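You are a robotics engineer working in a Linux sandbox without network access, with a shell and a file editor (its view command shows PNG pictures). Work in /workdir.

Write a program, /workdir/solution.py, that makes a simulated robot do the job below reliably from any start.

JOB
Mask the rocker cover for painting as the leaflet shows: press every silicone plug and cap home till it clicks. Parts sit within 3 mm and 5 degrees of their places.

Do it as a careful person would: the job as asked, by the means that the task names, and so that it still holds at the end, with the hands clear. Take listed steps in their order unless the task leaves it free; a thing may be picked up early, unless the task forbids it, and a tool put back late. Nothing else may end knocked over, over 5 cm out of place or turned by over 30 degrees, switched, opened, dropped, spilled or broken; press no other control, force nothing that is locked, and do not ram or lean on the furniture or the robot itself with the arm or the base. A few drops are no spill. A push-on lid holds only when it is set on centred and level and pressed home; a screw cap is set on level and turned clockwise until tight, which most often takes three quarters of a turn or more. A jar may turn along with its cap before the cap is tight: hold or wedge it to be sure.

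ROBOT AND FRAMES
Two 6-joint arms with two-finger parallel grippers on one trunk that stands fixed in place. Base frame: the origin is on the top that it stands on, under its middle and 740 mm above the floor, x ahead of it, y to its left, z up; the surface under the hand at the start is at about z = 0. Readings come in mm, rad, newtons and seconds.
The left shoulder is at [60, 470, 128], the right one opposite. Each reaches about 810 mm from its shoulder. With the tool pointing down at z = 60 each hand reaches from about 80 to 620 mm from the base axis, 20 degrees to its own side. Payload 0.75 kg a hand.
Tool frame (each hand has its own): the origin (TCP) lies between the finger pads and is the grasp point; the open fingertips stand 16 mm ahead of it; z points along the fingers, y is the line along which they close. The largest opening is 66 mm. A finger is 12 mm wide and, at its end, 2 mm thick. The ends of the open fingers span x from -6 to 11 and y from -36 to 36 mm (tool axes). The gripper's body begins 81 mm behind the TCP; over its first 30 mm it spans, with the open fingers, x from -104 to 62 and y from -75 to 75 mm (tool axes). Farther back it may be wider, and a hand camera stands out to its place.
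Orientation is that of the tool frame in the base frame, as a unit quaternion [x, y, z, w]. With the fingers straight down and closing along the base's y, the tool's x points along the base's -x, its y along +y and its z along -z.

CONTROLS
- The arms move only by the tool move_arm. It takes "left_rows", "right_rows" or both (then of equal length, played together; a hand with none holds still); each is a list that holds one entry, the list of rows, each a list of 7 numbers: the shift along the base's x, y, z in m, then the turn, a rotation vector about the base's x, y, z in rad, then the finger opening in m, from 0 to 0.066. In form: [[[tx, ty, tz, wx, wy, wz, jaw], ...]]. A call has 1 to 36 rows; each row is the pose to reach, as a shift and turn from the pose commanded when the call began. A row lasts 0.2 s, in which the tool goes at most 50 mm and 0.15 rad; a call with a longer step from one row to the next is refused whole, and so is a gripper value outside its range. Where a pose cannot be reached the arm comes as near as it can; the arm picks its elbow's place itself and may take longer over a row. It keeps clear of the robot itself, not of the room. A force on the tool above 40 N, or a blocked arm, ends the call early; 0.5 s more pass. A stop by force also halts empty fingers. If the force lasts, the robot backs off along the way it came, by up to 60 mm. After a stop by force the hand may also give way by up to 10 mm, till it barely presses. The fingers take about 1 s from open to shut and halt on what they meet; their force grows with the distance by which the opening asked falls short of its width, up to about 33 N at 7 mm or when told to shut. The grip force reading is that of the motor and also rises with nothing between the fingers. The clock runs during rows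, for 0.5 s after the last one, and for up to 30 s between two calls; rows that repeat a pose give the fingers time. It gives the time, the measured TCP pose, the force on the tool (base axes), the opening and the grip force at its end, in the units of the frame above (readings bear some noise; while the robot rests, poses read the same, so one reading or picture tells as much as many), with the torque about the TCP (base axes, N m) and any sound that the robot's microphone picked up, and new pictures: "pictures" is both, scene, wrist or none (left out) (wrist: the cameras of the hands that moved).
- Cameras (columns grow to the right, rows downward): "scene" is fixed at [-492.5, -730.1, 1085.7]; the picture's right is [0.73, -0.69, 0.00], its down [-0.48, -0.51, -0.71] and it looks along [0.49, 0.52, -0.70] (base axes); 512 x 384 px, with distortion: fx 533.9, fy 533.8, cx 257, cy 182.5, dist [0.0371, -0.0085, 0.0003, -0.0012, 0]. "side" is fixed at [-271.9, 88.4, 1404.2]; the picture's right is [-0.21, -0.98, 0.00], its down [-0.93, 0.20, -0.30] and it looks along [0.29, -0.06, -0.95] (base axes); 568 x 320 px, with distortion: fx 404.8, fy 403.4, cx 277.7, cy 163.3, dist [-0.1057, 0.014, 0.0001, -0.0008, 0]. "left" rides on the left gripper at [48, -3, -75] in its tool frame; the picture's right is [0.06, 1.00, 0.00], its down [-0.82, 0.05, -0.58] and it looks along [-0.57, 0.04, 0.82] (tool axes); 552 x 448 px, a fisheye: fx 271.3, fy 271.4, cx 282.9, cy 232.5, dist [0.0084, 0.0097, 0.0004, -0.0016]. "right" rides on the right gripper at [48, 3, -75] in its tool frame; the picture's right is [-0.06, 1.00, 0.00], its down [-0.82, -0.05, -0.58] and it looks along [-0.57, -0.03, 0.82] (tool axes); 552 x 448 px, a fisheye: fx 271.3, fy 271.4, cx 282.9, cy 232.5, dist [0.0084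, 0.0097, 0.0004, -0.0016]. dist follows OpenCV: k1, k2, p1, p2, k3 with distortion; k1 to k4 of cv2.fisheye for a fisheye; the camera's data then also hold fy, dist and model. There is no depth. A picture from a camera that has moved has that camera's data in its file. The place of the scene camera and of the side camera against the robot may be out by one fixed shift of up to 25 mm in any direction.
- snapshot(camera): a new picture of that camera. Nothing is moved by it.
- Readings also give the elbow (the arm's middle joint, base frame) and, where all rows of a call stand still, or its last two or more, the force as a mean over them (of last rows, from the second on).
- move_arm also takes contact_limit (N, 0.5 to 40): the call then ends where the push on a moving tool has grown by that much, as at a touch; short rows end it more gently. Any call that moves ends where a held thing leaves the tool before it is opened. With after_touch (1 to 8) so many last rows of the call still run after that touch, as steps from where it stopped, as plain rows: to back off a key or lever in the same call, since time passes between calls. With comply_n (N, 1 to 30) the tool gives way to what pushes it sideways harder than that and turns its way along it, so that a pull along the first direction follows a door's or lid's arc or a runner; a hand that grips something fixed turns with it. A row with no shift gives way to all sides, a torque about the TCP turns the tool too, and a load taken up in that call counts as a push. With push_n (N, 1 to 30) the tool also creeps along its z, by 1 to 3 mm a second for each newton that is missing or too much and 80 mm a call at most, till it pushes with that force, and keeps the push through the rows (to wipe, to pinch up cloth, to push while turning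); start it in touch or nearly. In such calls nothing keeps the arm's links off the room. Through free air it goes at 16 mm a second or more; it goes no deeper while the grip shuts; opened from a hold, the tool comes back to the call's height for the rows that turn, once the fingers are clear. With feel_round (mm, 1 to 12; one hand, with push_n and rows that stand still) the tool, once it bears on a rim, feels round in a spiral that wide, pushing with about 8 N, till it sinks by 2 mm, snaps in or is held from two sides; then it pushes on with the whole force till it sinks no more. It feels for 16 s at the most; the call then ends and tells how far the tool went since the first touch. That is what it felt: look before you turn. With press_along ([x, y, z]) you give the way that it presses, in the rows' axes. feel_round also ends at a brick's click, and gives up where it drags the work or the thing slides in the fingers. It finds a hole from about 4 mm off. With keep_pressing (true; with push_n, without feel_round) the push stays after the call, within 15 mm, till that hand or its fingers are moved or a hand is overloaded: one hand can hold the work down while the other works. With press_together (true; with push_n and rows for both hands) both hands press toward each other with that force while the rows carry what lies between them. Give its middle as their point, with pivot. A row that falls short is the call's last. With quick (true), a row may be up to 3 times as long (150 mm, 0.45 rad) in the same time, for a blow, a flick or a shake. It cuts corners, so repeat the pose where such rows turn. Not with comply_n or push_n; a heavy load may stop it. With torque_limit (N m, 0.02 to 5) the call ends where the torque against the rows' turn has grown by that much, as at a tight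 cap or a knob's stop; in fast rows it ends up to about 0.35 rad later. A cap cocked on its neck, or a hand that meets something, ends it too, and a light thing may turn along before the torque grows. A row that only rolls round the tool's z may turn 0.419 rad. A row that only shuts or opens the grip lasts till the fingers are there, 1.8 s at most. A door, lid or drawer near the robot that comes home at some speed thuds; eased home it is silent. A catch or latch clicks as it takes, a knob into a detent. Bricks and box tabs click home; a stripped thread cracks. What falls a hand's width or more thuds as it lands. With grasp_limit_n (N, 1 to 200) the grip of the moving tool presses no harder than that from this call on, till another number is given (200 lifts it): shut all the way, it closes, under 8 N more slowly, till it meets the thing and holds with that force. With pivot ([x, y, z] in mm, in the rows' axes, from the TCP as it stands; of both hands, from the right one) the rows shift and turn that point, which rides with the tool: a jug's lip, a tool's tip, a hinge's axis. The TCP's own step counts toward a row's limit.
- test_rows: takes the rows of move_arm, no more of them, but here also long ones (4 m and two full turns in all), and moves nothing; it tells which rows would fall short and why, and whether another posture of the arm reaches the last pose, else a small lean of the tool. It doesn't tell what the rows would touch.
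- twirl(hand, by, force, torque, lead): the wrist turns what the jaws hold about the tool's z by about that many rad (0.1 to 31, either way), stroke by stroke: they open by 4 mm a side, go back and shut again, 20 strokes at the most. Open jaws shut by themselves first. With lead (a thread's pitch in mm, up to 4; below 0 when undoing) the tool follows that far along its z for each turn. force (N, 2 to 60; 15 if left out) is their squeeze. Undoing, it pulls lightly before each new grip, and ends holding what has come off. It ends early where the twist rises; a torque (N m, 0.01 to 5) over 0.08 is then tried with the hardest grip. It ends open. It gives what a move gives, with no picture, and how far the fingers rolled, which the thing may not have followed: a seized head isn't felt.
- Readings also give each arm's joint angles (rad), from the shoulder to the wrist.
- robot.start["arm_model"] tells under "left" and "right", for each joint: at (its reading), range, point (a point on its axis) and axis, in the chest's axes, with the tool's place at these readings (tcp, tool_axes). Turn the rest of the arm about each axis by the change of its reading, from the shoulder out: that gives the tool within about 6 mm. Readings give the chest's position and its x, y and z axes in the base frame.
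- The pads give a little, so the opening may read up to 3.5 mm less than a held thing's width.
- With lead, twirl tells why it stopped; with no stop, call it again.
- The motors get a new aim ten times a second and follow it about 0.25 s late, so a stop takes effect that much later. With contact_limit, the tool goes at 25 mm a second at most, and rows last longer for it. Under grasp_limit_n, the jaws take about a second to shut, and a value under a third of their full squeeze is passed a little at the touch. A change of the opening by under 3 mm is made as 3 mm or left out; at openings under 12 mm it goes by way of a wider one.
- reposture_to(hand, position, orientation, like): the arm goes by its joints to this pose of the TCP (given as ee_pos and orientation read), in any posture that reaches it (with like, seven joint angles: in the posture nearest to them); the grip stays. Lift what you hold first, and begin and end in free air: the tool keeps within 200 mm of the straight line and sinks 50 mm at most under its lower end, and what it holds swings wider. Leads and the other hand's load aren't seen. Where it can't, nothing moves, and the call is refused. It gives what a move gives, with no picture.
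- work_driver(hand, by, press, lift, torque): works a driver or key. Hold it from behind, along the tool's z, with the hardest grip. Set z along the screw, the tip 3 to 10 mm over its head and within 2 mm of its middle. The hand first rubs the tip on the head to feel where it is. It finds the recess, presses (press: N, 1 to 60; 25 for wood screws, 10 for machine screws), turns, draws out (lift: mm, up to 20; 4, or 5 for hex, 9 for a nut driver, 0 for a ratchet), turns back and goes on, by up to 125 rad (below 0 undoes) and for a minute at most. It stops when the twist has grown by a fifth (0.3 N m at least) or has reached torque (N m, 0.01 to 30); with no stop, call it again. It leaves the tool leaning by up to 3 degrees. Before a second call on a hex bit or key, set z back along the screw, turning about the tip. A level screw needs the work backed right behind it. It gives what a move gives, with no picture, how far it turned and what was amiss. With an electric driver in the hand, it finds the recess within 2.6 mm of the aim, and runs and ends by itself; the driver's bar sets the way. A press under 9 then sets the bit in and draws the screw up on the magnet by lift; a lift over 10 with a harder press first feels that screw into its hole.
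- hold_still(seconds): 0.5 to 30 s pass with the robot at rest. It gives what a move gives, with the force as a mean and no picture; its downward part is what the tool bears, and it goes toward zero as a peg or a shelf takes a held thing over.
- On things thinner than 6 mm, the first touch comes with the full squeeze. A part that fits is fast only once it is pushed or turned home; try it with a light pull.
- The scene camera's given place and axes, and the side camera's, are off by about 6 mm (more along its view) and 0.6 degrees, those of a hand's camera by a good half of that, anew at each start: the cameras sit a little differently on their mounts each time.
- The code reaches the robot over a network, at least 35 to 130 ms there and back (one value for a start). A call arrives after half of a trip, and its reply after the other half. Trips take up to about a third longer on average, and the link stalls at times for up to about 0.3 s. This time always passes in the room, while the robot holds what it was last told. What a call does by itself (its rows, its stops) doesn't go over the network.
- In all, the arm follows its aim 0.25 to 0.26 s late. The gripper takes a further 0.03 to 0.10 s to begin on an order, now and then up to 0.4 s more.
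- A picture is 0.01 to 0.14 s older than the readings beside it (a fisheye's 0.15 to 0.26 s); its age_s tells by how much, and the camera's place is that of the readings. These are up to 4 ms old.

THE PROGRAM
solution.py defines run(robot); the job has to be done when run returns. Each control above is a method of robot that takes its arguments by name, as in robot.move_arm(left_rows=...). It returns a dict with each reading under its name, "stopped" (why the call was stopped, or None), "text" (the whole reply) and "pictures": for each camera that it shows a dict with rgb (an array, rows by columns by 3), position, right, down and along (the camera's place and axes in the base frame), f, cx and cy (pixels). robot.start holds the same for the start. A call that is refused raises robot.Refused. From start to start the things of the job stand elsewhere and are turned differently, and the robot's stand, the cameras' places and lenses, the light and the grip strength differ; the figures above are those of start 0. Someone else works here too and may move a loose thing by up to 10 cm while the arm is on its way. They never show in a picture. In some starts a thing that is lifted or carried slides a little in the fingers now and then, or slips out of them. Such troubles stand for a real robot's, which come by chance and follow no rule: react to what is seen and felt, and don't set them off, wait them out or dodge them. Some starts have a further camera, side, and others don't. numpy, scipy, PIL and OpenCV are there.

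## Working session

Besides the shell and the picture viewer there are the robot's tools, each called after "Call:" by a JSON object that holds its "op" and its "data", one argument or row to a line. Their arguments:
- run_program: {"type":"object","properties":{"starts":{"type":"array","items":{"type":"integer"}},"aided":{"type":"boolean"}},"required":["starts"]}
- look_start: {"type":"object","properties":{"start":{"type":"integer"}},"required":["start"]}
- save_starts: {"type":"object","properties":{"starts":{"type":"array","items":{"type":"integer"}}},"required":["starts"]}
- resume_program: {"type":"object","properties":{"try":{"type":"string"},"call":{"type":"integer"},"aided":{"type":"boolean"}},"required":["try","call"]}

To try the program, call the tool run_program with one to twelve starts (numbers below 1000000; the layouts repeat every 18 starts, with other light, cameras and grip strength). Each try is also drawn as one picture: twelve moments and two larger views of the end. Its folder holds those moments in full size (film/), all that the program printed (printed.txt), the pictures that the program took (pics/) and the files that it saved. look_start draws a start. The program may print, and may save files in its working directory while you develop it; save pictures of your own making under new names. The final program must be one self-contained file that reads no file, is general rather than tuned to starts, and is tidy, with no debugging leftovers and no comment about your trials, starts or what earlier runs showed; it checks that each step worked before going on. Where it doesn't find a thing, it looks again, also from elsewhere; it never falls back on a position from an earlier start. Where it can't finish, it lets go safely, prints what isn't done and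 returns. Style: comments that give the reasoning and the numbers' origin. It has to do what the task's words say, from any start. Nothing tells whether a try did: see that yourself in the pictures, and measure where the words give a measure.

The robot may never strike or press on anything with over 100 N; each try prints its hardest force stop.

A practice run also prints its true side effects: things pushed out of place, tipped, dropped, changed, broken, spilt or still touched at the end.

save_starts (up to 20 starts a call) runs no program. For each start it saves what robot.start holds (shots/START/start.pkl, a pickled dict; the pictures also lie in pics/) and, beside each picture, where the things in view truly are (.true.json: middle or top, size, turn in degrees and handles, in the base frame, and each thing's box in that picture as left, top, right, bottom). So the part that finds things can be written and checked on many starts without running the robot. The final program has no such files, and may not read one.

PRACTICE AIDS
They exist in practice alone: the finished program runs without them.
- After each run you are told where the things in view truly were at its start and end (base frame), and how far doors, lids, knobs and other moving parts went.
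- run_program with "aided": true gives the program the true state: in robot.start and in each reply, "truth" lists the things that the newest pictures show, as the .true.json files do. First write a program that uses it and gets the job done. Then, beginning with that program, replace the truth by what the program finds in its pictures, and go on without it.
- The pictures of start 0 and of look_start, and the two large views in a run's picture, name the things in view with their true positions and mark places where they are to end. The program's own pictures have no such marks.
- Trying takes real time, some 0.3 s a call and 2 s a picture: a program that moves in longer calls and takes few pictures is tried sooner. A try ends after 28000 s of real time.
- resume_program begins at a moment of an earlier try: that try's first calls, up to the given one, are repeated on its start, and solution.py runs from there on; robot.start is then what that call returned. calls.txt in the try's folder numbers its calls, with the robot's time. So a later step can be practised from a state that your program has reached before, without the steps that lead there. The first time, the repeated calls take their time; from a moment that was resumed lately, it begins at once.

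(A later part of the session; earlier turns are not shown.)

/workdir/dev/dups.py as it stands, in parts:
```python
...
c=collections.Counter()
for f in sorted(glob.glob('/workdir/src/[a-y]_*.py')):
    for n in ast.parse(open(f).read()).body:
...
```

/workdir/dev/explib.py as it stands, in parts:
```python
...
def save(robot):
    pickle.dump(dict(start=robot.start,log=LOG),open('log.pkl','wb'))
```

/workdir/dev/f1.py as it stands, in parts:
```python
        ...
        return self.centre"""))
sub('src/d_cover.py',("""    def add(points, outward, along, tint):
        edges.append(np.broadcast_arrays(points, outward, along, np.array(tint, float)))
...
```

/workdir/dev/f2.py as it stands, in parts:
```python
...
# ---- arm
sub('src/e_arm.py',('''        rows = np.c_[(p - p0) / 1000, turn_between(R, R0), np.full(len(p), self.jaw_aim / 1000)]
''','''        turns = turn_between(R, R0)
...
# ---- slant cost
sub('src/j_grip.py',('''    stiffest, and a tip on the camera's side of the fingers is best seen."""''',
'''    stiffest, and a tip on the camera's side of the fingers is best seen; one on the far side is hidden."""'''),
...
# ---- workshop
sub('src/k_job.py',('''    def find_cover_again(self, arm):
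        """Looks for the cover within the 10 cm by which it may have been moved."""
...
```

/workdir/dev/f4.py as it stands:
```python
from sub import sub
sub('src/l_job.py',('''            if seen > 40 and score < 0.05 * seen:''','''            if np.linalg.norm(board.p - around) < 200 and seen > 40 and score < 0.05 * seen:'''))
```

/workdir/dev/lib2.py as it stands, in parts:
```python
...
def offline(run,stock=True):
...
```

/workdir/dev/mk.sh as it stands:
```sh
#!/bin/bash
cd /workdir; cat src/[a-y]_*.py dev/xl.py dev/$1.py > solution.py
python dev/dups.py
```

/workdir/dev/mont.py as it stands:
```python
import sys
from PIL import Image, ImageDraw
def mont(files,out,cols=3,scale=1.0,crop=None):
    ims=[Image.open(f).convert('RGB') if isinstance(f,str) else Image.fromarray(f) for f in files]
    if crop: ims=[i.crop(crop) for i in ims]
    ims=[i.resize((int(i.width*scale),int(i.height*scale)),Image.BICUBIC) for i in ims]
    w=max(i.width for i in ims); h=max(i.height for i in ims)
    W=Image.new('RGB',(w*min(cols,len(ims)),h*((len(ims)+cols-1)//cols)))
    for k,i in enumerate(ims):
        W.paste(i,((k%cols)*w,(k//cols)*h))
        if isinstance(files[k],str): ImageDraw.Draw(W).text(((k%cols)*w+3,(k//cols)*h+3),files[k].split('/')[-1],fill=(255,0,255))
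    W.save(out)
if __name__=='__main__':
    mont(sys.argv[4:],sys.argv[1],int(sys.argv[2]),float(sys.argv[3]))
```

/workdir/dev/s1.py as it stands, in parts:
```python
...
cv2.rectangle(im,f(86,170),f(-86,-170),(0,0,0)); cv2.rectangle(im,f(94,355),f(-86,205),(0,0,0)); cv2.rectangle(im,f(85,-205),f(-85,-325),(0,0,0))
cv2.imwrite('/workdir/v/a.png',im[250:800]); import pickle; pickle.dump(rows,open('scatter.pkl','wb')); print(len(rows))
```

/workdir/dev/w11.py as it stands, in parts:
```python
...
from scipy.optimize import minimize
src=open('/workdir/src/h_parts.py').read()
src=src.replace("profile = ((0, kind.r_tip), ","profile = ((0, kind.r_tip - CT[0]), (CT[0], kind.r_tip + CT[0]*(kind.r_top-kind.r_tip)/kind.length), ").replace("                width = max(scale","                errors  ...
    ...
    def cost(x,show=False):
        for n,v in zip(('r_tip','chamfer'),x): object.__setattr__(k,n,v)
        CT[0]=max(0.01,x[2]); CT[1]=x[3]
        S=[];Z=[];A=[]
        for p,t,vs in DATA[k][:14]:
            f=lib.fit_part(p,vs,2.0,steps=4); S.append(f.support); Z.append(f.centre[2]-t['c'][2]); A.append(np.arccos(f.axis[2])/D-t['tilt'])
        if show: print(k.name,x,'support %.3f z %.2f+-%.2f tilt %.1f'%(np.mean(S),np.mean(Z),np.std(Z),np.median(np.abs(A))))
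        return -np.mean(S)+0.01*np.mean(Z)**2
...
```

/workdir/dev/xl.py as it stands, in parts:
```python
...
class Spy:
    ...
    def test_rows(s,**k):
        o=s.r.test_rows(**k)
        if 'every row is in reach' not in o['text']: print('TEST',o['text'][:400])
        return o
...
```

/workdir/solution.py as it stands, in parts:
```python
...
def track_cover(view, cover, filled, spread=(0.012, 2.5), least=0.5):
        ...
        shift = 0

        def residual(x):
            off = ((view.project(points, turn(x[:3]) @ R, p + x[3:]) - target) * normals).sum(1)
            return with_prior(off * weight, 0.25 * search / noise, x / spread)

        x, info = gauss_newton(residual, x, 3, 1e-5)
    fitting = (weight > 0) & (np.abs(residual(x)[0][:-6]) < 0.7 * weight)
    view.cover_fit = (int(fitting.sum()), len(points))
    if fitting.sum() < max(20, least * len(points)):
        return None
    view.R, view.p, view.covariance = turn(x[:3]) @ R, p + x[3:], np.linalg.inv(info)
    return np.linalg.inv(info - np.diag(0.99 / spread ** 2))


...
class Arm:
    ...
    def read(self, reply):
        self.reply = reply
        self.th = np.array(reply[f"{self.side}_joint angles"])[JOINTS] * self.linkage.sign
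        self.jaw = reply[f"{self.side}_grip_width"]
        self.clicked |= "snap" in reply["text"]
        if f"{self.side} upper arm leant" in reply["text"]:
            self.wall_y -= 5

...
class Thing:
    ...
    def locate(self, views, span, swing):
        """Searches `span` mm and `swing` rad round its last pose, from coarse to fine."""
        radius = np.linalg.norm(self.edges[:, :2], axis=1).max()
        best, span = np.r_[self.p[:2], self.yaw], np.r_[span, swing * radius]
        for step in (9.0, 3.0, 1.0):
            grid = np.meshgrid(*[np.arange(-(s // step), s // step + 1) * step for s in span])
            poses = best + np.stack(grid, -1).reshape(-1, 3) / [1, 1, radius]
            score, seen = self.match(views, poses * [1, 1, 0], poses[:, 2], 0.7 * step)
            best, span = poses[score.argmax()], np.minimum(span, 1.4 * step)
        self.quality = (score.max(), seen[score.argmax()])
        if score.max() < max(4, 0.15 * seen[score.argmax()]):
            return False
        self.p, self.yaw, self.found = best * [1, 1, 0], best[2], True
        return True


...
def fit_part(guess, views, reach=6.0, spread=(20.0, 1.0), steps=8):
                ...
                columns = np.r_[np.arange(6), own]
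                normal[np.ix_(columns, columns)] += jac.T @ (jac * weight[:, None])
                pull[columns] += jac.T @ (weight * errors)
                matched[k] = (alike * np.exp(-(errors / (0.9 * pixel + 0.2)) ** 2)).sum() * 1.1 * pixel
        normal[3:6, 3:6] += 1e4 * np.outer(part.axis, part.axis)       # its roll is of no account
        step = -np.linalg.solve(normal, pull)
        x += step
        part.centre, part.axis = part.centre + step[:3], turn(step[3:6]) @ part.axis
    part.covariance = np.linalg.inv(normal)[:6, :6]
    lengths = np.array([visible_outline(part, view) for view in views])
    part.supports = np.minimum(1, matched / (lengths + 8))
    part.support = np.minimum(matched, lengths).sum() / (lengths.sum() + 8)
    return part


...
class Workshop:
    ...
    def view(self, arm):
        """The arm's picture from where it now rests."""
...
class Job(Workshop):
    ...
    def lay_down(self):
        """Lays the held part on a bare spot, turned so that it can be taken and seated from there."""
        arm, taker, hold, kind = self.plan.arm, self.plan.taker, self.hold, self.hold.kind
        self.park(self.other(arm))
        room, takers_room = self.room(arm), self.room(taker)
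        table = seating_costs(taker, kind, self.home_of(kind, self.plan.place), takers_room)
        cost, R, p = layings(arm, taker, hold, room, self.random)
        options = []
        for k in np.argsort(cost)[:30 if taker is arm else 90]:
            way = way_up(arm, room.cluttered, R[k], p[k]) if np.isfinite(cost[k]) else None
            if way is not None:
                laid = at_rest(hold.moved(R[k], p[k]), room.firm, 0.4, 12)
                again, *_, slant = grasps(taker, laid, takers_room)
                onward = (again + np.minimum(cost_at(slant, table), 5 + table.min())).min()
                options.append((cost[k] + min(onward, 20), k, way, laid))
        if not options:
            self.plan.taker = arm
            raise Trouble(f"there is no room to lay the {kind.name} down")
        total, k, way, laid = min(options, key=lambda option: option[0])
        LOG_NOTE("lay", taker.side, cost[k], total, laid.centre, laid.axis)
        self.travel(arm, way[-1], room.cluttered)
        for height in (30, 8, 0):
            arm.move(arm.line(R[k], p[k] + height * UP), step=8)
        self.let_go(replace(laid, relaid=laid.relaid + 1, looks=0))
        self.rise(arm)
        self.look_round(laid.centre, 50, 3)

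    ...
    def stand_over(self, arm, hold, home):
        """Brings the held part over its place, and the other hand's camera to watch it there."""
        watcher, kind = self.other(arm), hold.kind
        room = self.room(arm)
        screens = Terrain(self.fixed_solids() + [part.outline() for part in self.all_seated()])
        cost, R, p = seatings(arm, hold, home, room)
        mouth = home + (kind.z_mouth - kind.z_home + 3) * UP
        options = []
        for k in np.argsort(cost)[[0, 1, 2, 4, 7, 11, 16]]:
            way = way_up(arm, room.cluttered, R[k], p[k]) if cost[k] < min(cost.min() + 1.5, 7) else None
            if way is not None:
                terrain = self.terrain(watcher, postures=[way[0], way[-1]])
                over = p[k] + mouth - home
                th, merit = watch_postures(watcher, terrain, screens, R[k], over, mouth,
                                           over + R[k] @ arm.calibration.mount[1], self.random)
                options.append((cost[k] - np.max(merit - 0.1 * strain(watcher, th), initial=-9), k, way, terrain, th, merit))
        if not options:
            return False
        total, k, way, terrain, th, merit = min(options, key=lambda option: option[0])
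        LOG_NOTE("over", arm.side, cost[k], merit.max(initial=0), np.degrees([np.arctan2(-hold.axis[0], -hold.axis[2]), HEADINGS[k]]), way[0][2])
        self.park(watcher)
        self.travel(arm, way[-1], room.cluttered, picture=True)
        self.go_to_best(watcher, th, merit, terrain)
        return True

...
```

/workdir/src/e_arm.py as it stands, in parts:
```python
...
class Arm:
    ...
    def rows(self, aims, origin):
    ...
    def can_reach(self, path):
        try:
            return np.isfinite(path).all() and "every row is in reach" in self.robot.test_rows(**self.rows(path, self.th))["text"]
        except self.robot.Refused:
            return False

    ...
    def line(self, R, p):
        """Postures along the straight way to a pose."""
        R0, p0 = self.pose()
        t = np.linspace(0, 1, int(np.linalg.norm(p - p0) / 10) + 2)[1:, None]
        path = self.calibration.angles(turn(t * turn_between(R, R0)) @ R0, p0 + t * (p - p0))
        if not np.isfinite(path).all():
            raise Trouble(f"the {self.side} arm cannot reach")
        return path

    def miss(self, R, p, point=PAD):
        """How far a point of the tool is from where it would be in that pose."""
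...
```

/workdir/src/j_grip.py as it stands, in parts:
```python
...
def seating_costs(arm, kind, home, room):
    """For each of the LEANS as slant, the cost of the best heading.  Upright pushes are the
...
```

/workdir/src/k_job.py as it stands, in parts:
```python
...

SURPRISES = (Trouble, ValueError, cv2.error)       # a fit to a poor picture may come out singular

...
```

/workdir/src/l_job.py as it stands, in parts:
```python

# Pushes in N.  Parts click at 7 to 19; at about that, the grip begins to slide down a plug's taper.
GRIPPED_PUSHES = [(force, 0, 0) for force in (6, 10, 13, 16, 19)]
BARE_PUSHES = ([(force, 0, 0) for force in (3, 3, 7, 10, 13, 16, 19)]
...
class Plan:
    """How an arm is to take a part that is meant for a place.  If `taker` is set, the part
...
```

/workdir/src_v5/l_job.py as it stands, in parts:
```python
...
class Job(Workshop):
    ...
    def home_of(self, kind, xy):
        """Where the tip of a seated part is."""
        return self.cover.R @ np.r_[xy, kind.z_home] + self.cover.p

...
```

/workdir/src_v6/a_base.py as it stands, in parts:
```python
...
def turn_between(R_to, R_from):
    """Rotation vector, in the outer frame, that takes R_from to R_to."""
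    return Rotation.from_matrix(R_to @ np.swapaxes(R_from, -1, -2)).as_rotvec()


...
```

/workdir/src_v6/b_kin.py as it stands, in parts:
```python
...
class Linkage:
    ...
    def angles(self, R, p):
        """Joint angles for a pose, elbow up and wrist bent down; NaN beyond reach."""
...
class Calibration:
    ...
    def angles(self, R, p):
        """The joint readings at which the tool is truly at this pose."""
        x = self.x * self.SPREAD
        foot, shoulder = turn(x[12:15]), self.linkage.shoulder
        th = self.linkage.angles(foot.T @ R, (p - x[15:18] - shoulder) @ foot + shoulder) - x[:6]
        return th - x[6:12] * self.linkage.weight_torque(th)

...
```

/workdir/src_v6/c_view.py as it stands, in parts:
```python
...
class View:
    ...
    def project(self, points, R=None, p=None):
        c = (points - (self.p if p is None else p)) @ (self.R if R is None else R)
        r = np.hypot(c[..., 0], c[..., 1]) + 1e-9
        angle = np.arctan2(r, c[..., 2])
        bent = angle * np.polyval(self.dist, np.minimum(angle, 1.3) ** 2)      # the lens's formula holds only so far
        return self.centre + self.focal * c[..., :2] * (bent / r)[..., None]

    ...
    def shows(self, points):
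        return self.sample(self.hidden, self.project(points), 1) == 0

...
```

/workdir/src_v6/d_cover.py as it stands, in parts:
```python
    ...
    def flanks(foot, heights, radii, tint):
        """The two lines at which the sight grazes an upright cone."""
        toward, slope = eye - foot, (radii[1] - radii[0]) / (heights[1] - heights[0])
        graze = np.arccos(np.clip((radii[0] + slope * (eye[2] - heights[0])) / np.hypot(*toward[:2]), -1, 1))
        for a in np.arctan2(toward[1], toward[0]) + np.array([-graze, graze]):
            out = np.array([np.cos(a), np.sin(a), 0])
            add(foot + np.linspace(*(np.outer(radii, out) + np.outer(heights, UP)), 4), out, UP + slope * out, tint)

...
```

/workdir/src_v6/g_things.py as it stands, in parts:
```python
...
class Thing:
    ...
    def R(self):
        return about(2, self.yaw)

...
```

```bash
cd /workdir; cat > dev/mkfinal.py <<'E'
import glob,re,ast,sys
HEAD='''"""Masks the rocker cover: presses its 14 silicone plugs and caps home, in the leaflet's order.

The joint readings are degrees off, so each arm first calibrates itself on pictures of the
cover, and the hand cameras map the bench.  Then each part is taken by its top end, measured
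over its place by both hands' cameras, lined up and pushed till it clicks.  A part that lies
the wrong way round is first laid down anew, one that does not click is pushed again with the
fingertips, and one that slips or has been moved is looked for.  A last look checks them all.
"""
'''
parts=[open(f).read().strip('\n') for f in sorted(glob.glob('/workdir/src/[a-y]_*.py'))]
s=HEAD+'\n\n\n'.join(parts)+'\n'
s=re.sub(r'(?m)^ *LOG_\w+\(.*\)\n','',s)
def sub(a,b):
    global s
    assert s.count(a)==1,(a,s.count(a)); s=s.replace(a,b)
sub("    view.cover_fit = (int(fitting.sum()), len(points))\n","")
sub("        self.quality = (score.max(), seen[score.argmax()])\n","")
sub("    part.covariance = np.linalg.inv(normal)[:6, :6]\n","")
sub("    part.supports = np.minimum(1, matched / (lengths + 8))\n","")
sub("total, k, way, laid = min(","_, k, way, laid = min(")
sub("total, k, way, terrain, th, merit = min(","_, k, way, terrain, th, merit = min(")
assert 'LOG_' not in s
ast.parse(s); open('/workdir/solution.py','w').write(s); open('/workdir/final.py','w').write(s)
print(len(s.split('\n')),'lines; longest',max(map(len,s.split('\n'))))
E
cat > dev/unused.py <<'E'
import ast,re,collections
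s=open('/workdir/final.py').read(); t=ast.parse(s)
words=collections.Counter(re.findall(r'[A-Za-z_]\w*',re.sub(r'#.*','',s)))
for n in ast.walk(t):
    if isinstance(n,(ast.FunctionDef,ast.ClassDef)) and words[n.name]<2 and not n.name.startswith('__'): print('unused def',n.name)
    if isinstance(n,ast.FunctionDef):
        st={x.id for x in ast.walk(n) if isinstance(x,ast.Name) and isinstance(x.ctx,ast.Store)}|{a.arg for a in n.args.args}
        ld={x.id for x in ast.walk(n) if isinstance(x,ast.Name) and isinstance(x.ctx,ast.Load)}
        if st-ld-{'_','self'}: print('unused local',n.name,st-ld-{'_','self'})
st={x.attr for x in ast.walk(t) if isinstance(x,ast.Attribute) and isinstance(x.ctx,ast.Store)}
st|={x.target.id for x in ast.walk(t) if isinstance(x,ast.AnnAssign)}
ld={x.attr for x in ast.walk(t) if isinstance(x,ast.Attribute) and isinstance(x.ctx,ast.Load)}
print('attrs never read',st-ld)
g={x.id for n in t.body if isinstance(n,ast.Assign) for x in ast.walk(n) if isinstance(x,ast.Name) and isinstance(x.ctx,ast.Store)}|{a.asname or a.name for n in t.body if isinstance(n,(ast.Import,ast.ImportFrom)) for a in n.names}
print('globals unused',[x for x in g if words[x]<2])
import builtins
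allst={x.id for x in ast.walk(t) if isinstance(x,ast.Name) and isinstance(x.ctx,ast.Store)}|{x.arg for x in ast.walk(t) if isinstance(x,ast.arg)}|{n.name for n in ast.walk(t) if isinstance(n,(ast.FunctionDef,ast.ClassDef,ast.ExceptHandler))}|g|set(dir(builtins))
print('undefined',{x.id for x in ast.walk(t) if isinstance(x,ast.Name)}-allst)
E
python dev/mkfinal.py; python dev/unused.py; awk 'length>125{print FILENAME":"NR": "length}' final.py; ls start0/pics shots | head -40; ls *.md *.txt 2>/dev/null
```

```text
2310 lines; longest 134
unused local find_parts {'vote'}
unused local explain {'vote'}
attrs never read set()
globals unused []
undefined set()
final.py:595: 126
final.py:709: 128
final.py:729: 130
final.py:1227: 132
final.py:1387: 126
final.py:1904: 134
final.py:1926: 128
final.py:1936: 128
shots:
0
1
10
11
12
13
14
15
16
17
2
3
4
5
6
7
8
9

start0/pics:
000_left.json
000_left.png
000_right.json
000_right.png
000_scene.json
000_scene.png
000_side.json
000_side.png
```

```bash
cd /workdir/dev; python - <<'E'
from sub import sub
sub('src/k_job.py',("SURPRISES = (Trouble, ValueError, cv2.error)       # a fit to a poor picture may come out singular","SURPRISES = (Trouble, ValueError, IndexError, cv2.error)       # a fit to a poor picture may come out singular or empty"))
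E
cd ..; for n in 595 709 729 1227 1387 1904 1926 1936; do sed -n ${n}p final.py; done; ls v | head -50; ls runs | head -30; dev/mk.sh e22
```

```text
            flanks(foot, heights, np.interp(heights - kind.z_home, (0, kind.length - kind.chamfer), (kind.r_tip, kind.r_top)),
        return np.maximum(np.linalg.norm(np.diff(p, axis=0), axis=1), 300 * np.linalg.norm(turn_between(R[1:], R[:-1]), axis=1))
            return np.isfinite(path).all() and "every row is in reach" in self.robot.test_rows(**self.rows(path, self.th))["text"]
    ends = cap.centre + sign * cap.kind.length / 2 * cap.axis + list(itertools.product(np.linspace(-1.2, 1.2, 5), repeat=2)) @ plane
        cost[ok] += np.where((firm > 0) & (own > -1), 0.7 * tight + 4 * np.sqrt(nudge) + np.maximum(0, 1.5 - own / 7), np.inf)
        path = np.r_[np.linspace(arm.th, path[0], 7)[1:], np.linspace(*path, 7)[1:-1], way[::-1], [arm.calibration.angles(R, beyond)]]
                    yield Plan(total[k], arm, part, xy, None if direct[k] < indirect[k] else taker, R[k], p[k], jaw[k], ways[k])
        tables = {xy: {arm: seating_costs(arm, kind, self.home_of(kind, xy), rooms[arm]) for arm in self.arms} for xy in places}
a.png
b.png
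002_start7
003_start7
004_start7
005_start7
006_start7
007_start7
008_start7
009_start7
010_start7
011_start7
012_start7
013_start7
014_start7
015_start0
015_start10
015_start13
015_start3
016_start0
017_start18
018_start18
018_start20
018_start22
018_start25
018_start27
018_start31
018_start35
019_start22
020_start22
021_start22
022_start22
```

Call:
{"op": "run_program", "data": {
  "starts": [143,146,151,157]
}}

```text
start 143: the program ran to its end; ended at 2190 s after 943 calls; force stops 0; side effects: none; picture: runs/049_start143/film.png
truly, at the start (base frame, mm): yellow filler plug middle [216.0, 308.0, 28.0], turned -90.0 degrees; red well plug middle [216.0, 238.0, 28.0], turned -90.0 degrees; red well plug middle [352.0, 301.0, 28.0], turned 166.0 degrees; red well plug middle [279.0, 238.0, 28.0], turned -90.0 degrees; blue thread plug middle [363.0, 358.0, 15.0], turned 84.0 degrees; blue thread plug middle [237.0, 172.0, 6.0], turned -146.0 degrees; blue thread plug middle [204.0, 167.0, 6.0], turned 99.0 degrees; blue thread plug middle [311.0, 389.0, 6.0], turned 96.0 degrees; orange stub cap middle [298.0, -216.0, 21.0], turned -173.0 degrees; orange stub cap middle [421.0, -291.0, 9.0], turned 8.0 degrees; green stud cap middle [281.0, -344.0, 13.0], turned -89.0 degrees; green stud cap middle [346.0, -263.0, 18.0], turned -26.0 degrees; green stud cap middle [216.0, -192.0, 6.0], turned 56.0 degrees; green stud cap middle [194.0, -195.0, 6.0], turned 57.0 degrees; masking leaflet middle [524.0, -44.0, 133.0], turned -93.0 degrees; rocker cover middle [270.0, -10.0, 34.0], turned -90.0 degrees
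truly, at the end (base frame, mm): yellow filler plug middle [225.0, 110.0, 60.0], turned 57.0 degrees; red well plug middle [269.0, -90.0, 60.0], turned -60.0 degrees; red well plug middle [269.0, 70.0, 60.0], turned -104.0 degrees; red well plug middle [269.0, -10.0, 60.0], turned -41.0 degrees; blue thread plug middle [269.0, -142.0, 59.0], turned 87.0 degrees; blue thread plug middle [221.0, 30.0, 59.0], turned -134.0 degrees; blue thread plug middle [221.0, -50.0, 59.0], turned -129.0 degrees; blue thread plug middle [221.0, -130.0, 59.0], turned 132.0 degrees; orange stub cap middle [317.0, -95.0, 60.0], turned 175.0 degrees; orange stub cap middle [317.0, -140.0, 60.0], turned -124.0 degrees; green stud cap middle [319.0, 112.0, 59.0], turned 155.0 degrees; green stud cap middle [317.0, -45.0, 59.0], turned 47.0 degrees; green stud cap middle [317.0, 35.0, 59.0], turned 145.0 degrees; green stud cap middle [273.0, 124.0, 59.0], turned 157.0 degrees; plug board middle [274.0, 271.0, 10.0], turned -90.0 degrees; cap board middle [269.0, -275.0, 11.0], turned -90.0 degrees
14 1117  727 MB

start 146: the program ran to its end; ended at 2342 s after 1082 calls; force stops 0; side effects: none; picture: runs/049_start146/film.png
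truly, at the start (base frame, mm): yellow filler plug middle [347.0, 370.0, 16.0], turned 104.0 degrees; red well plug middle [166.0, 288.0, 28.0], turned -90.0 degrees; red well plug middle [229.0, 358.0, 28.0], turned -90.0 degrees; red well plug middle [174.0, 225.0, 15.0], turned 121.0 degrees; blue thread plug middle [234.0, 289.0, 27.0], turned 121.0 degrees; blue thread plug middle [240.0, 251.0, 18.0], turned 137.0 degrees; blue thread plug middle [260.0, 406.0, 6.0], turned 67.0 degrees; blue thread plug middle [166.0, 357.0, 18.0], turned -128.0 degrees; orange stub cap middle [225.0, -278.0, 21.0], turned 74.0 degrees; orange stub cap middle [97.0, -268.0, 9.0], turned 7.0 degrees; green stud cap middle [324.0, -265.0, 6.0], turned -32.0 degrees; green stud cap middle [273.0, -274.0, 18.0], turned 87.0 degrees; green stud cap middle [245.0, -237.0, 18.0], turned 65.0 degrees; green stud cap middle [185.0, -282.0, 18.0], turned 121.0 degrees; plug board middle [224.0, 320.0, 10.0], turned -90.0 degrees; masking leaflet middle [466.0, 77.0, 133.0], turned -87.0 degrees
truly, at the end (base frame, mm): yellow filler plug middle [176.0, 161.0, 60.0], turned 34.0 degrees; red well plug middle [220.0, 121.0, 60.0], turned 104.0 degrees; red well plug middle [220.0, 41.0, 60.0], turned -152.0 degrees; red well plug middle [220.0, -39.0, 60.0], turned 54.0 degrees; blue thread plug middle [172.0, -79.0, 59.0], turned -7.0 degrees; blue thread plug middle [172.0, 81.0, 59.0], turned 42.0 degrees; blue thread plug middle [220.0, -91.0, 59.0], turned 20.0 degrees; blue thread plug middle [172.0, 1.0, 59.0], turned 69.0 degrees; orange stub cap middle [268.0, -89.0, 60.0], turned 165.0 degrees; orange stub cap middle [268.0, -44.0, 60.0], turned 72.0 degrees; green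 stud cap middle [268.0, 6.0, 59.0], turned 79.0 degrees; green stud cap middle [270.0, 163.0, 59.0], turned -142.0 degrees; green stud cap middle [268.0, 86.0, 59.0], turned -38.0 degrees; green stud cap middle [224.0, 175.0, 59.0], turned 126.0 degrees; plug board middle [223.0, 321.0, 10.0], turned -90.0 degrees; cap board middle [219.0, -225.0, 11.0], turned -90.0 degrees
14 1201  781 MB

start 151: the program ran to its end; ended at 1574 s after 674 calls; force stops 0; side effects: none; picture: runs/049_start151/film.png
truly, at the start (base frame, mm): yellow filler plug middle [162.0, 376.0, 16.0], turned -83.0 degrees; red well plug middle [386.0, 259.0, 12.0], turned 84.0 degrees; red well plug middle [279.0, 358.0, 28.0], turned -90.0 degrees; red well plug middle [269.0, 228.0, 14.0], turned 121.0 degrees; blue thread plug middle [336.0, 222.0, 6.0], turned 118.0 degrees; blue thread plug middle [240.0, 401.0, 14.0], turned 70.0 degrees; blue thread plug middle [291.0, 321.0, 18.0], turned 27.0 degrees; blue thread plug middle [181.0, 214.0, 6.0], turned 69.0 degrees; orange stub cap middle [288.0, -144.0, 13.0], turned 94.0 degrees; orange stub cap middle [232.0, -176.0, 21.0], turned -95.0 degrees; green stud cap middle [264.0, -281.0, 18.0], turned 12.0 degrees; green stud cap middle [233.0, -218.0, 18.0], turned -124.0 degrees; green stud cap middle [184.0, -274.0, 18.0], turned 90.0 degrees; green stud cap middle [363.0, -313.0, 6.0], turned 115.0 degrees; masking leaflet middle [530.0, -24.0, 133.0], turned -88.0 degrees; rocker cover middle [270.0, 40.0, 34.0], turned -90.0 degrees
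truly, at the end (base frame, mm): yellow filler plug middle [226.0, 160.0, 60.0], turned -3.0 degrees; red well plug middle [270.0, 120.0, 60.0], turned -79.0 degrees; red well plug middle [270.0, -40.0, 60.0], turned -113.0 degrees; red well plug middle [270.0, 40.0, 60.0], turned 92.0 degrees; blue thread plug middle [222.0, 0.0, 59.0], turned -15.0 degrees; blue thread plug middle [222.0, 80.0, 59.0], turned 75.0 degrees; blue thread plug middle [444.0, 116.0, 9.0], turned 104.0 degrees; blue thread plug middle [222.0, -80.0, 59.0], turned 98.0 degrees; orange stub cap middle [288.0, -144.0, 13.0], turned 94.0 degrees; orange stub cap middle [232.0, -176.0, 21.0], turned -95.0 degrees; green stud cap middle [264.0, -281.0, 18.0], turned 12.0 degrees; green stud cap middle [233.0, -218.0, 18.0], turned -124.0 degrees; green stud cap middle [184.0, -274.0, 18.0], turned 90.0 degrees; green stud cap middle [363.0, -313.0, 6.0], turned 115.0 degrees; plug board middle [273.0, 323.0, 10.0], turned -91.0 degrees; cap board middle [269.0, -225.0, 11.0], turned -90.0 degrees
7 758  610 MB

start 157: the program ran to its end; ended at 2206 s after 966 calls; force stops 0; side effects: none; picture: runs/049_start157/film.png
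truly, at the start (base frame, mm): yellow filler plug middle [266.0, 358.0, 28.0], turned -90.0 degrees; red well plug middle [349.0, 334.0, 28.0], turned -15.0 degrees; red well plug middle [299.0, 228.0, 14.0], turned -120.0 degrees; red well plug middle [412.0, 364.0, 28.0], turned 26.0 degrees; blue thread plug middle [318.0, 422.0, 6.0], turned -54.0 degrees; blue thread plug middle [275.0, 406.0, 6.0], turned 123.0 degrees; blue thread plug middle [224.0, 381.0, 6.0], turned 159.0 degrees; blue thread plug middle [362.0, 231.0, 6.0], turned -61.0 degrees; orange stub cap middle [418.0, -192.0, 9.0], turned -2.0 degrees; orange stub cap middle [259.0, -259.0, 21.0], turned 93.0 degrees; green stud cap middle [441.0, -272.0, 6.0], turned 80.0 degrees; green stud cap middle [376.0, -207.0, 18.0], turned 43.0 degrees; green stud cap middle [335.0, -293.0, 6.0], turned -107.0 degrees; green stud cap middle [272.0, -152.0, 6.0], turned 104.0 degrees; rocker cover middle [320.0, 40.0, 34.0], turned -90.0 degrees; plug board middle [324.0, 320.0, 10.0], turned -90.0 degrees
truly, at the end (base frame, mm): yellow filler plug middle [276.0, 160.0, 60.0], turned 55.0 degrees; red well plug middle [320.0, 40.0, 60.0], turned 60.0 degrees; red well plug middle [320.0, -40.0, 60.0], turned -109.0 degrees; red well plug middle [320.0, 120.0, 60.0], turned -20.0 degrees; blue thread plug middle [320.0, -92.0, 59.0], turned 160.0 degrees; blue thread plug middle [272.0, 80.0, 59.0], turned 16.0 degrees; blue thread plug middle [272.0, 0.0, 59.0], turned -171.0 degrees; blue thread plug middle [272.0, -80.0, 59.0], turned -78.0 degrees; orange stub cap middle [368.0, -45.0, 60.0], turned -53.0 degrees; orange stub cap middle [368.0, -90.0, 60.0], turned 44.0 degrees; green stud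 cap middle [368.0, 85.0, 59.0], turned 14.0 degrees; green stud cap middle [370.0, 162.0, 59.0], turned -76.0 degrees; green stud cap middle [368.0, 5.0, 59.0], turned 7.0 degrees; green stud cap middle [324.0, 174.0, 59.0], turned -74.0 degrees; plug board middle [324.0, 320.0, 10.0], turned -90.0 degrees; cap board middle [323.0, -225.0, 11.0], turned -87.0 degrees
14 1094  718 MB
```

```bash
cd /workdir; grep -n "INJECTED DROP" runs/049_start151/notes.txt; tail -60 runs/049_start151/notes.txt | cut -c1-200; for s in 143 146 157; do grep -c "INJECTED DROP" runs/049_start$s/notes.txt; grep -c search runs/049_start$s/notes.txt; done
```

```text
90:    INJECTED DROP
192:    INJECTED DROP
290:    INJECTED DROP
      miss [0.8, -1.0, 0.5] 0.2
      miss [-0.5, -0.2, 0.5] 0.5
      miss [0.8, -0.6, -0.5] 0.2
    jaw 13.1 24.4
    lay left 0.03 0.42 [ 86.97 419.5    5.77] [ 0.66 -0.74  0.14]
  boards 13/52 -1/4 0/1
  costs [[0.4, 0.4]]
PICK blu t1213 v132 cost 0.4 [86.5, 417.5, 5.8] az0.14 -> (-48, -40) l - lean -40 sup 0.85 d [-0.5, -0.1, -1.2] str 0
  boards 5/12 0/0 0/0
      miss [2.3, -1.4, -1.4] 0.1
      miss [1.8, 0.6, 0.8] 0.4
      miss [0.1, -0.3, 1.2] 0.2
      miss [-2.1, 0.9, -0.4] 0.5
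      miss [-0.8, -0.7, 0.0] 0.1
    jaw 12.9 24.4
    over left 0.0 1.91 [ 42.54 240.  ] 1.78
  held v133 [(97, 135), (168, 250)] sup [0.61 0.78] tip [5.2, 1.3, 64.9] tilt [0.3, -0.0] chg [2.4, -0.1, -1.3] [-1.0, 0.5]
      miss [1.5, -1.0, -2.7] 0.5
      miss [0.0, -1.7, 3.2] 0.5
      miss [1.2, 0.7, -0.1] 0.3
      miss [-0.3, 0.3, 0.7] 0.2
  held v135 [(78, 149), (154, 245)] sup [0.7  0.71] tip [0.9, -0.3, 12.5] tilt [-1.3, 0.7] chg [0.7, -0.0, -0.7] [-1.5, 0.7]
      miss [-0.5, -0.0, 1.1] 0.3
  held v137 [(77, 149), (161, 247)] sup [0.7  0.69] tip [0.0, -0.3, 13.8] tilt [-0.3, 0.1] chg [-0.4, -0.3, 1.0] [-0.4, 0.3]
      F -1 [-0.4, -1.1, 4.0] [2.9, -3.9, 1.7] 13.8  
      F 0 [-0.1, -1.0, 2.6] [1.6, -0.5, 9.4] 13.8  
      F [6.0, 0.0, 0.0, 0.1, 1.6] [0.2, -0.5, 2.1] [-0.8, -1.7, 17.1] 13.8  
      F [10.0, 0.0, 0.0, -0.2, 2.4] [-0.4, -0.2, 0.6] [-5.5, -1.3, 20.7] 13.6  SNAP
    CLICK blue thread plug [-48. -40.]
    left 1.0
    search [174.03 211.66 147.43]
  boards 33/76 0/0 10/27
    search [110. 210.   0.]
  boards 34/96 1/49 25/63
    search [260. 330.   0.]
  boards 26/89 2/21 3/39
    search [110. 390.   0.]
  boards 30/91 4/28 10/32
    search [110.   0.   0.]
  boards 18/39 14/40 47/81
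    search [-70. 210.   0.]
  boards 37/110 0/0 6/13
    search [-70. 390.   0.]
  boards 20/108 0/0 4/20
    search [-70.   0.   0.]
  boards 14/50 21/57 18/39
    search [ 110. -210.    0.]
  boards -1/28 45/93 39/79
    search [ -70. -210.    0.]
  boards 3/20 44/112 19/44
    search [ 260. -330.    0.]
  boards 0/0 28/51 6/33
    search [ 110. -390.    0.]
  boards 0/0 22/42 11/32
    search [ -70. -390.    0.]
  boards -2/28 36/91 9/26
Giving up: no blue thread plug is to be found.
Not done: 1 of 4 of the blue thread plugs.
Not done: 2 of 2 of the orange stub caps.
Not done: 4 of 4 of the green stud caps.
6
0
6
2
5
0
```

View /workdir/runs/049_start151/film.png

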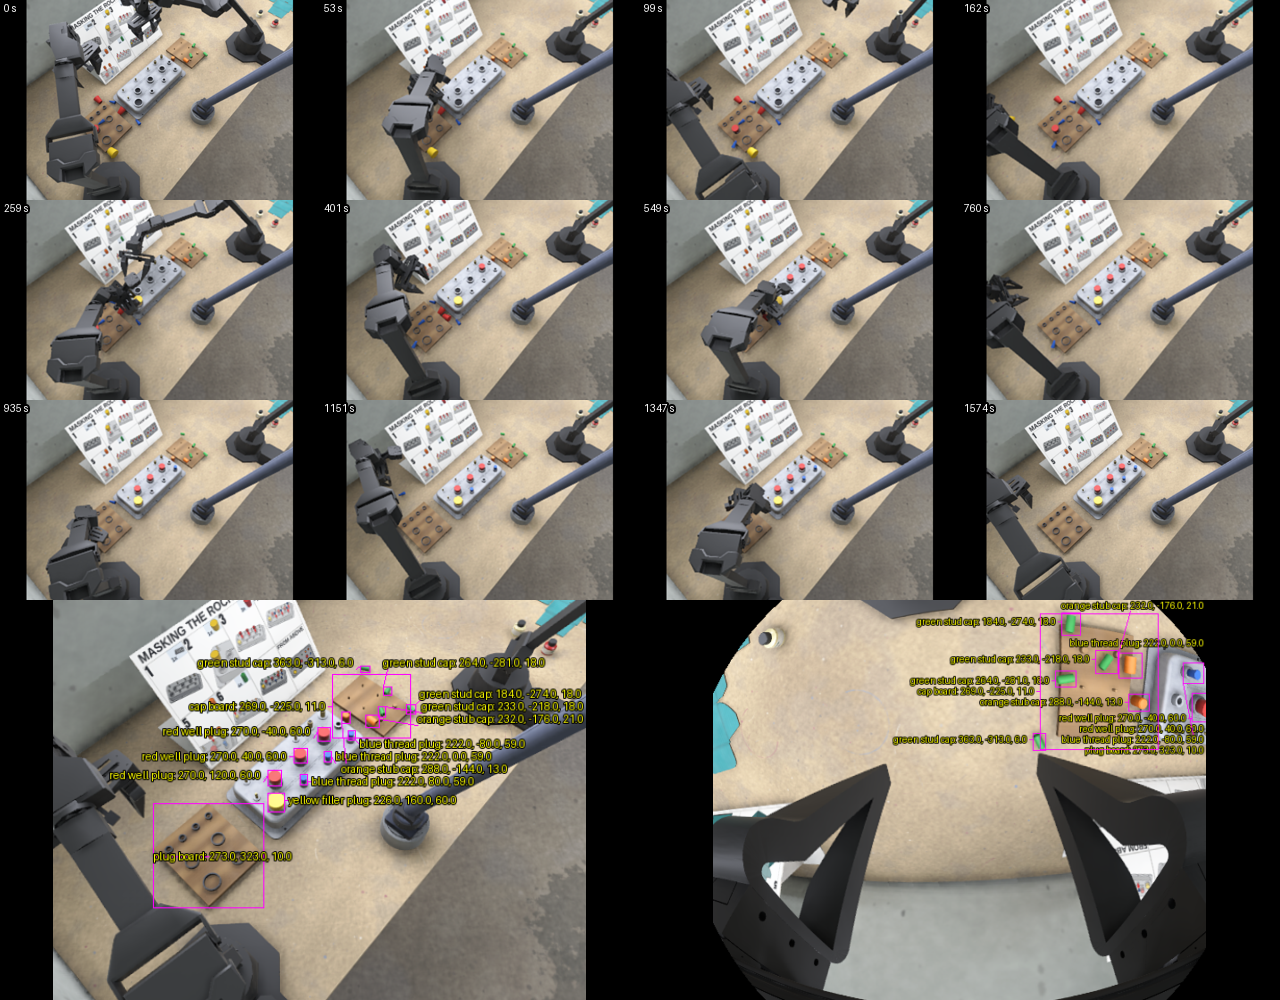

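```bash
cd /workdir/dev; cat > s4.py <<'E'
from lib2 import *
W,V=offline('049_start151',False)
t=np.array([174,76,8.]); print(W.leaflet.p,W.leaflet.yaw,len(V))
sh=[v for v in V if v.index>100 and v.shows(t[None])[0]]
print([(v.index,int(np.linalg.norm(v.p-t))) for v in sh])
sel=sorted(sh,key=lambda v:np.linalg.norm(v.p-t))[:8]
ims=[]
for v in sel:
    c=v.project(t).astype(int); im=cv2.copyMakeBorder(v.rgb,60,60,60,60,cv2.BORDER_CONSTANT)[c[1]:c[1]+120,c[0]:c[0]+120]
    m=cv2.copyMakeBorder(v.colours,60,60,60,60,cv2.BORDER_CONSTANT)[c[1]:c[1]+120,c[0]:c[0]+120]
    im=cv2.resize(im,None,fx=2.5,fy=2.5,interpolation=cv2.INTER_CUBIC); cv2.putText(im,'%d %d'%(v.index,(m==3).sum()),(5,20),0,0.6,(255,0,0),2); ims.append(im)
from PIL import Image
Image.fromarray(np.vstack([np.hstack(ims[:4]),np.hstack(ims[4:])])).save('/workdir/v/a.png')
E
python s4.py
```

```text
[165. -66.   0.] 0.027219633283087706 204
[(102, 411), (104, 412), (106, 412), (108, 412), (110, 388), (115, 348), (117, 349), (122, 292), (123, 263), (124, 286), (126, 302), (127, 256), (128, 282), (134, 364), (136, 364), (138, 364), (141, 305), (142, 225), (143, 236), (146, 352), (147, 283), (148, 221), (149, 326), (150, 411), (157, 466), (158, 355), (159, 225), (160, 307), (161, 242), (162, 194), (163, 225), (165, 387), (169, 478), (175, 348), (179, 381), (182, 493), (188, 521), (200, 647)]
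```

View /workdir/v/a.png

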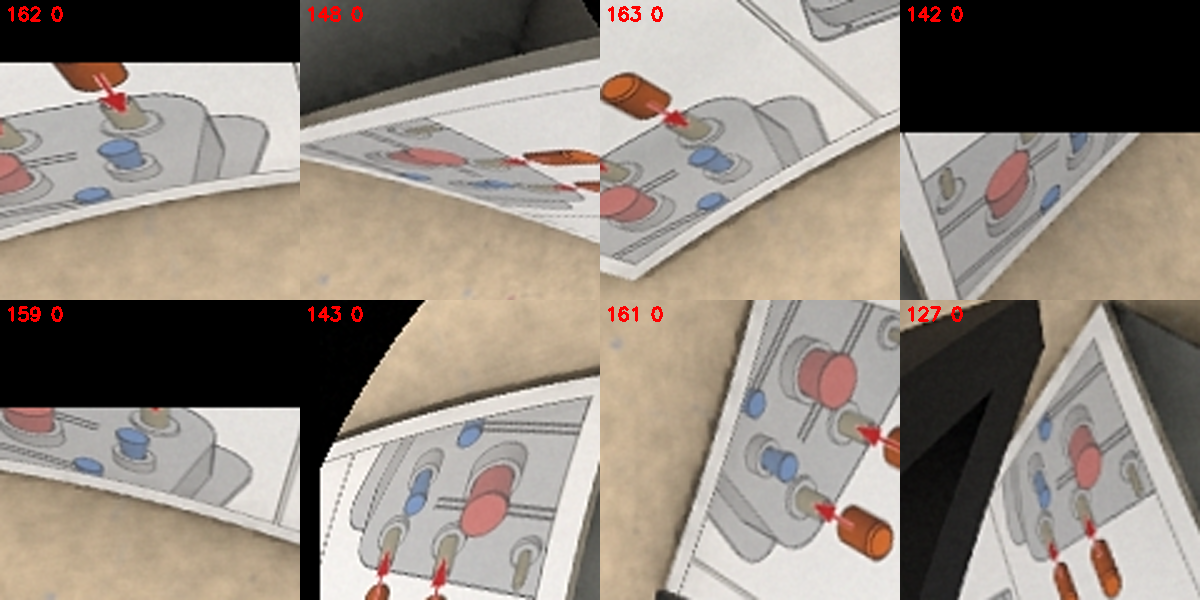

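```bash
cd /workdir/dev; python - <<'E'
from sub import sub
sub('src/d_cover.py',("""            flanks(foot, heights, np.interp(heights - kind.z_home, (0, kind.length - kind.chamfer), (kind.r_tip, kind.r_top)),
                   np.multiply(kind.tint, 0.5))
""","""            radii = np.interp(heights - kind.z_home, (0, kind.length - kind.chamfer), (kind.r_tip, kind.r_top))
            flanks(foot, heights, radii, np.multiply(kind.tint, 0.5))
"""))
sub('src/e_arm.py',("""        return np.maximum(np.linalg.norm(np.diff(p, axis=0), axis=1), 300 * np.linalg.norm(turn_between(R[1:], R[:-1]), axis=1))
""","""        return np.linalg.norm([np.diff(p, axis=0), 300 * turn_between(R[1:], R[:-1])], axis=-1).max(0)
"""),("""        try:
            return np.isfinite(path).all() and "every row is in reach" in self.robot.test_rows(**self.rows(path, self.th))["text"]
""","""        if not np.isfinite(path).all():
            return False
        try:
            return "every row is in reach" in self.robot.test_rows(**self.rows(path, self.th))["text"]
"""))
sub('src/h_parts.py',("""    ends = cap.centre + sign * cap.kind.length / 2 * cap.axis + list(itertools.product(np.linspace(-1.2, 1.2, 5), repeat=2)) @ plane
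""","""    shifts = list(itertools.product(np.linspace(-1.2, 1.2, 5), repeat=2)) @ plane
    ends = cap.centre + sign * cap.kind.length / 2 * cap.axis + shifts
"""))
sub('src/j_grip.py',("""        cost[ok] += np.where((firm > 0) & (own > -1), 0.7 * tight + 4 * np.sqrt(nudge) + np.maximum(0, 1.5 - own / 7), np.inf)
""","""        squeeze = 0.7 * tight + 4 * np.sqrt(nudge) + np.maximum(0, 1.5 - own / 7)
        cost[ok] += np.where((firm > 0) & (own > -1), squeeze, np.inf)
"""))
sub('src/l_job.py',("""        path = np.r_[np.linspace(arm.th, path[0], 7)[1:], np.linspace(*path, 7)[1:-1], way[::-1], [arm.calibration.angles(R, beyond)]]
        return way if arm.can_reach(path) else None
""","""        path = np.r_[np.linspace(arm.th, path[0], 7)[1:], np.linspace(*path, 7)[1:-1], way[::-1]]
        return way if arm.can_reach(np.vstack([path, arm.calibration.angles(R, beyond)])) else None
"""),("""                    yield Plan(total[k], arm, part, xy, None if direct[k] < indirect[k] else taker, R[k], p[k], jaw[k], ways[k])
""","""                    yield Plan(total[k], arm, part, xy, None if direct[k] < indirect[k] else taker,
                               R[k], p[k], jaw[k], ways[k])
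"""),("""        tables = {xy: {arm: seating_costs(arm, kind, self.home_of(kind, xy), rooms[arm]) for arm in self.arms} for xy in places}
""","""        tables = {xy: {arm: seating_costs(arm, kind, self.home_of(kind, xy), rooms[arm]) for arm in self.arms}
                  for xy in places}
"""),("""# Pushes in N.  Parts click at 7 to 19; at about that, the grip begins to slide down a plug's taper.
""","""# Pushes in N, with a shift sideways in mm.  Push fits need 6 to 30 N, and the joints' friction adds
# some newtons to each figure; beyond 19, the grip slides down a plug's taper.
"""))
E
cd ..; python dev/mkfinal.py; python dev/unused.py; grep -n -i -E "\b(start [0-9]|starts|trial|run[s ]|tries|earlier|debug|TODO|truth|aided|open\(|pickle)" final.py | cut -c1-170; grep -n "print(" final.py
```

```text
2317 lines; longest 125
unused local find_parts {'vote'}
unused local explain {'vote'}
attrs never read set()
globals unused []
undefined set()
1113:    tries: int = 0                 # how often it was brought to a place
1164:    the point of the part that it grazes, and whether the two outlines run alike there."""
2139:        self.hold.tries += 1
2140:        if self.hold.in_doubt() or self.hold.tries % 4 == 0 or not self.stand_over(arm, self.hold, self.home_of(kind, xy)):
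1648:                print(f"Trying again: {surprise}.")
2265:                print(f"Trying again: {surprise}.")
2297:                print(f"Trying again: {surprise}.")
2311:        print(f"Giving up: {defeat}.")
2316:            print(f"Not done: {len(job.open_places(kind))} of {len(kind.places)} of the {kind.name}s.")
```

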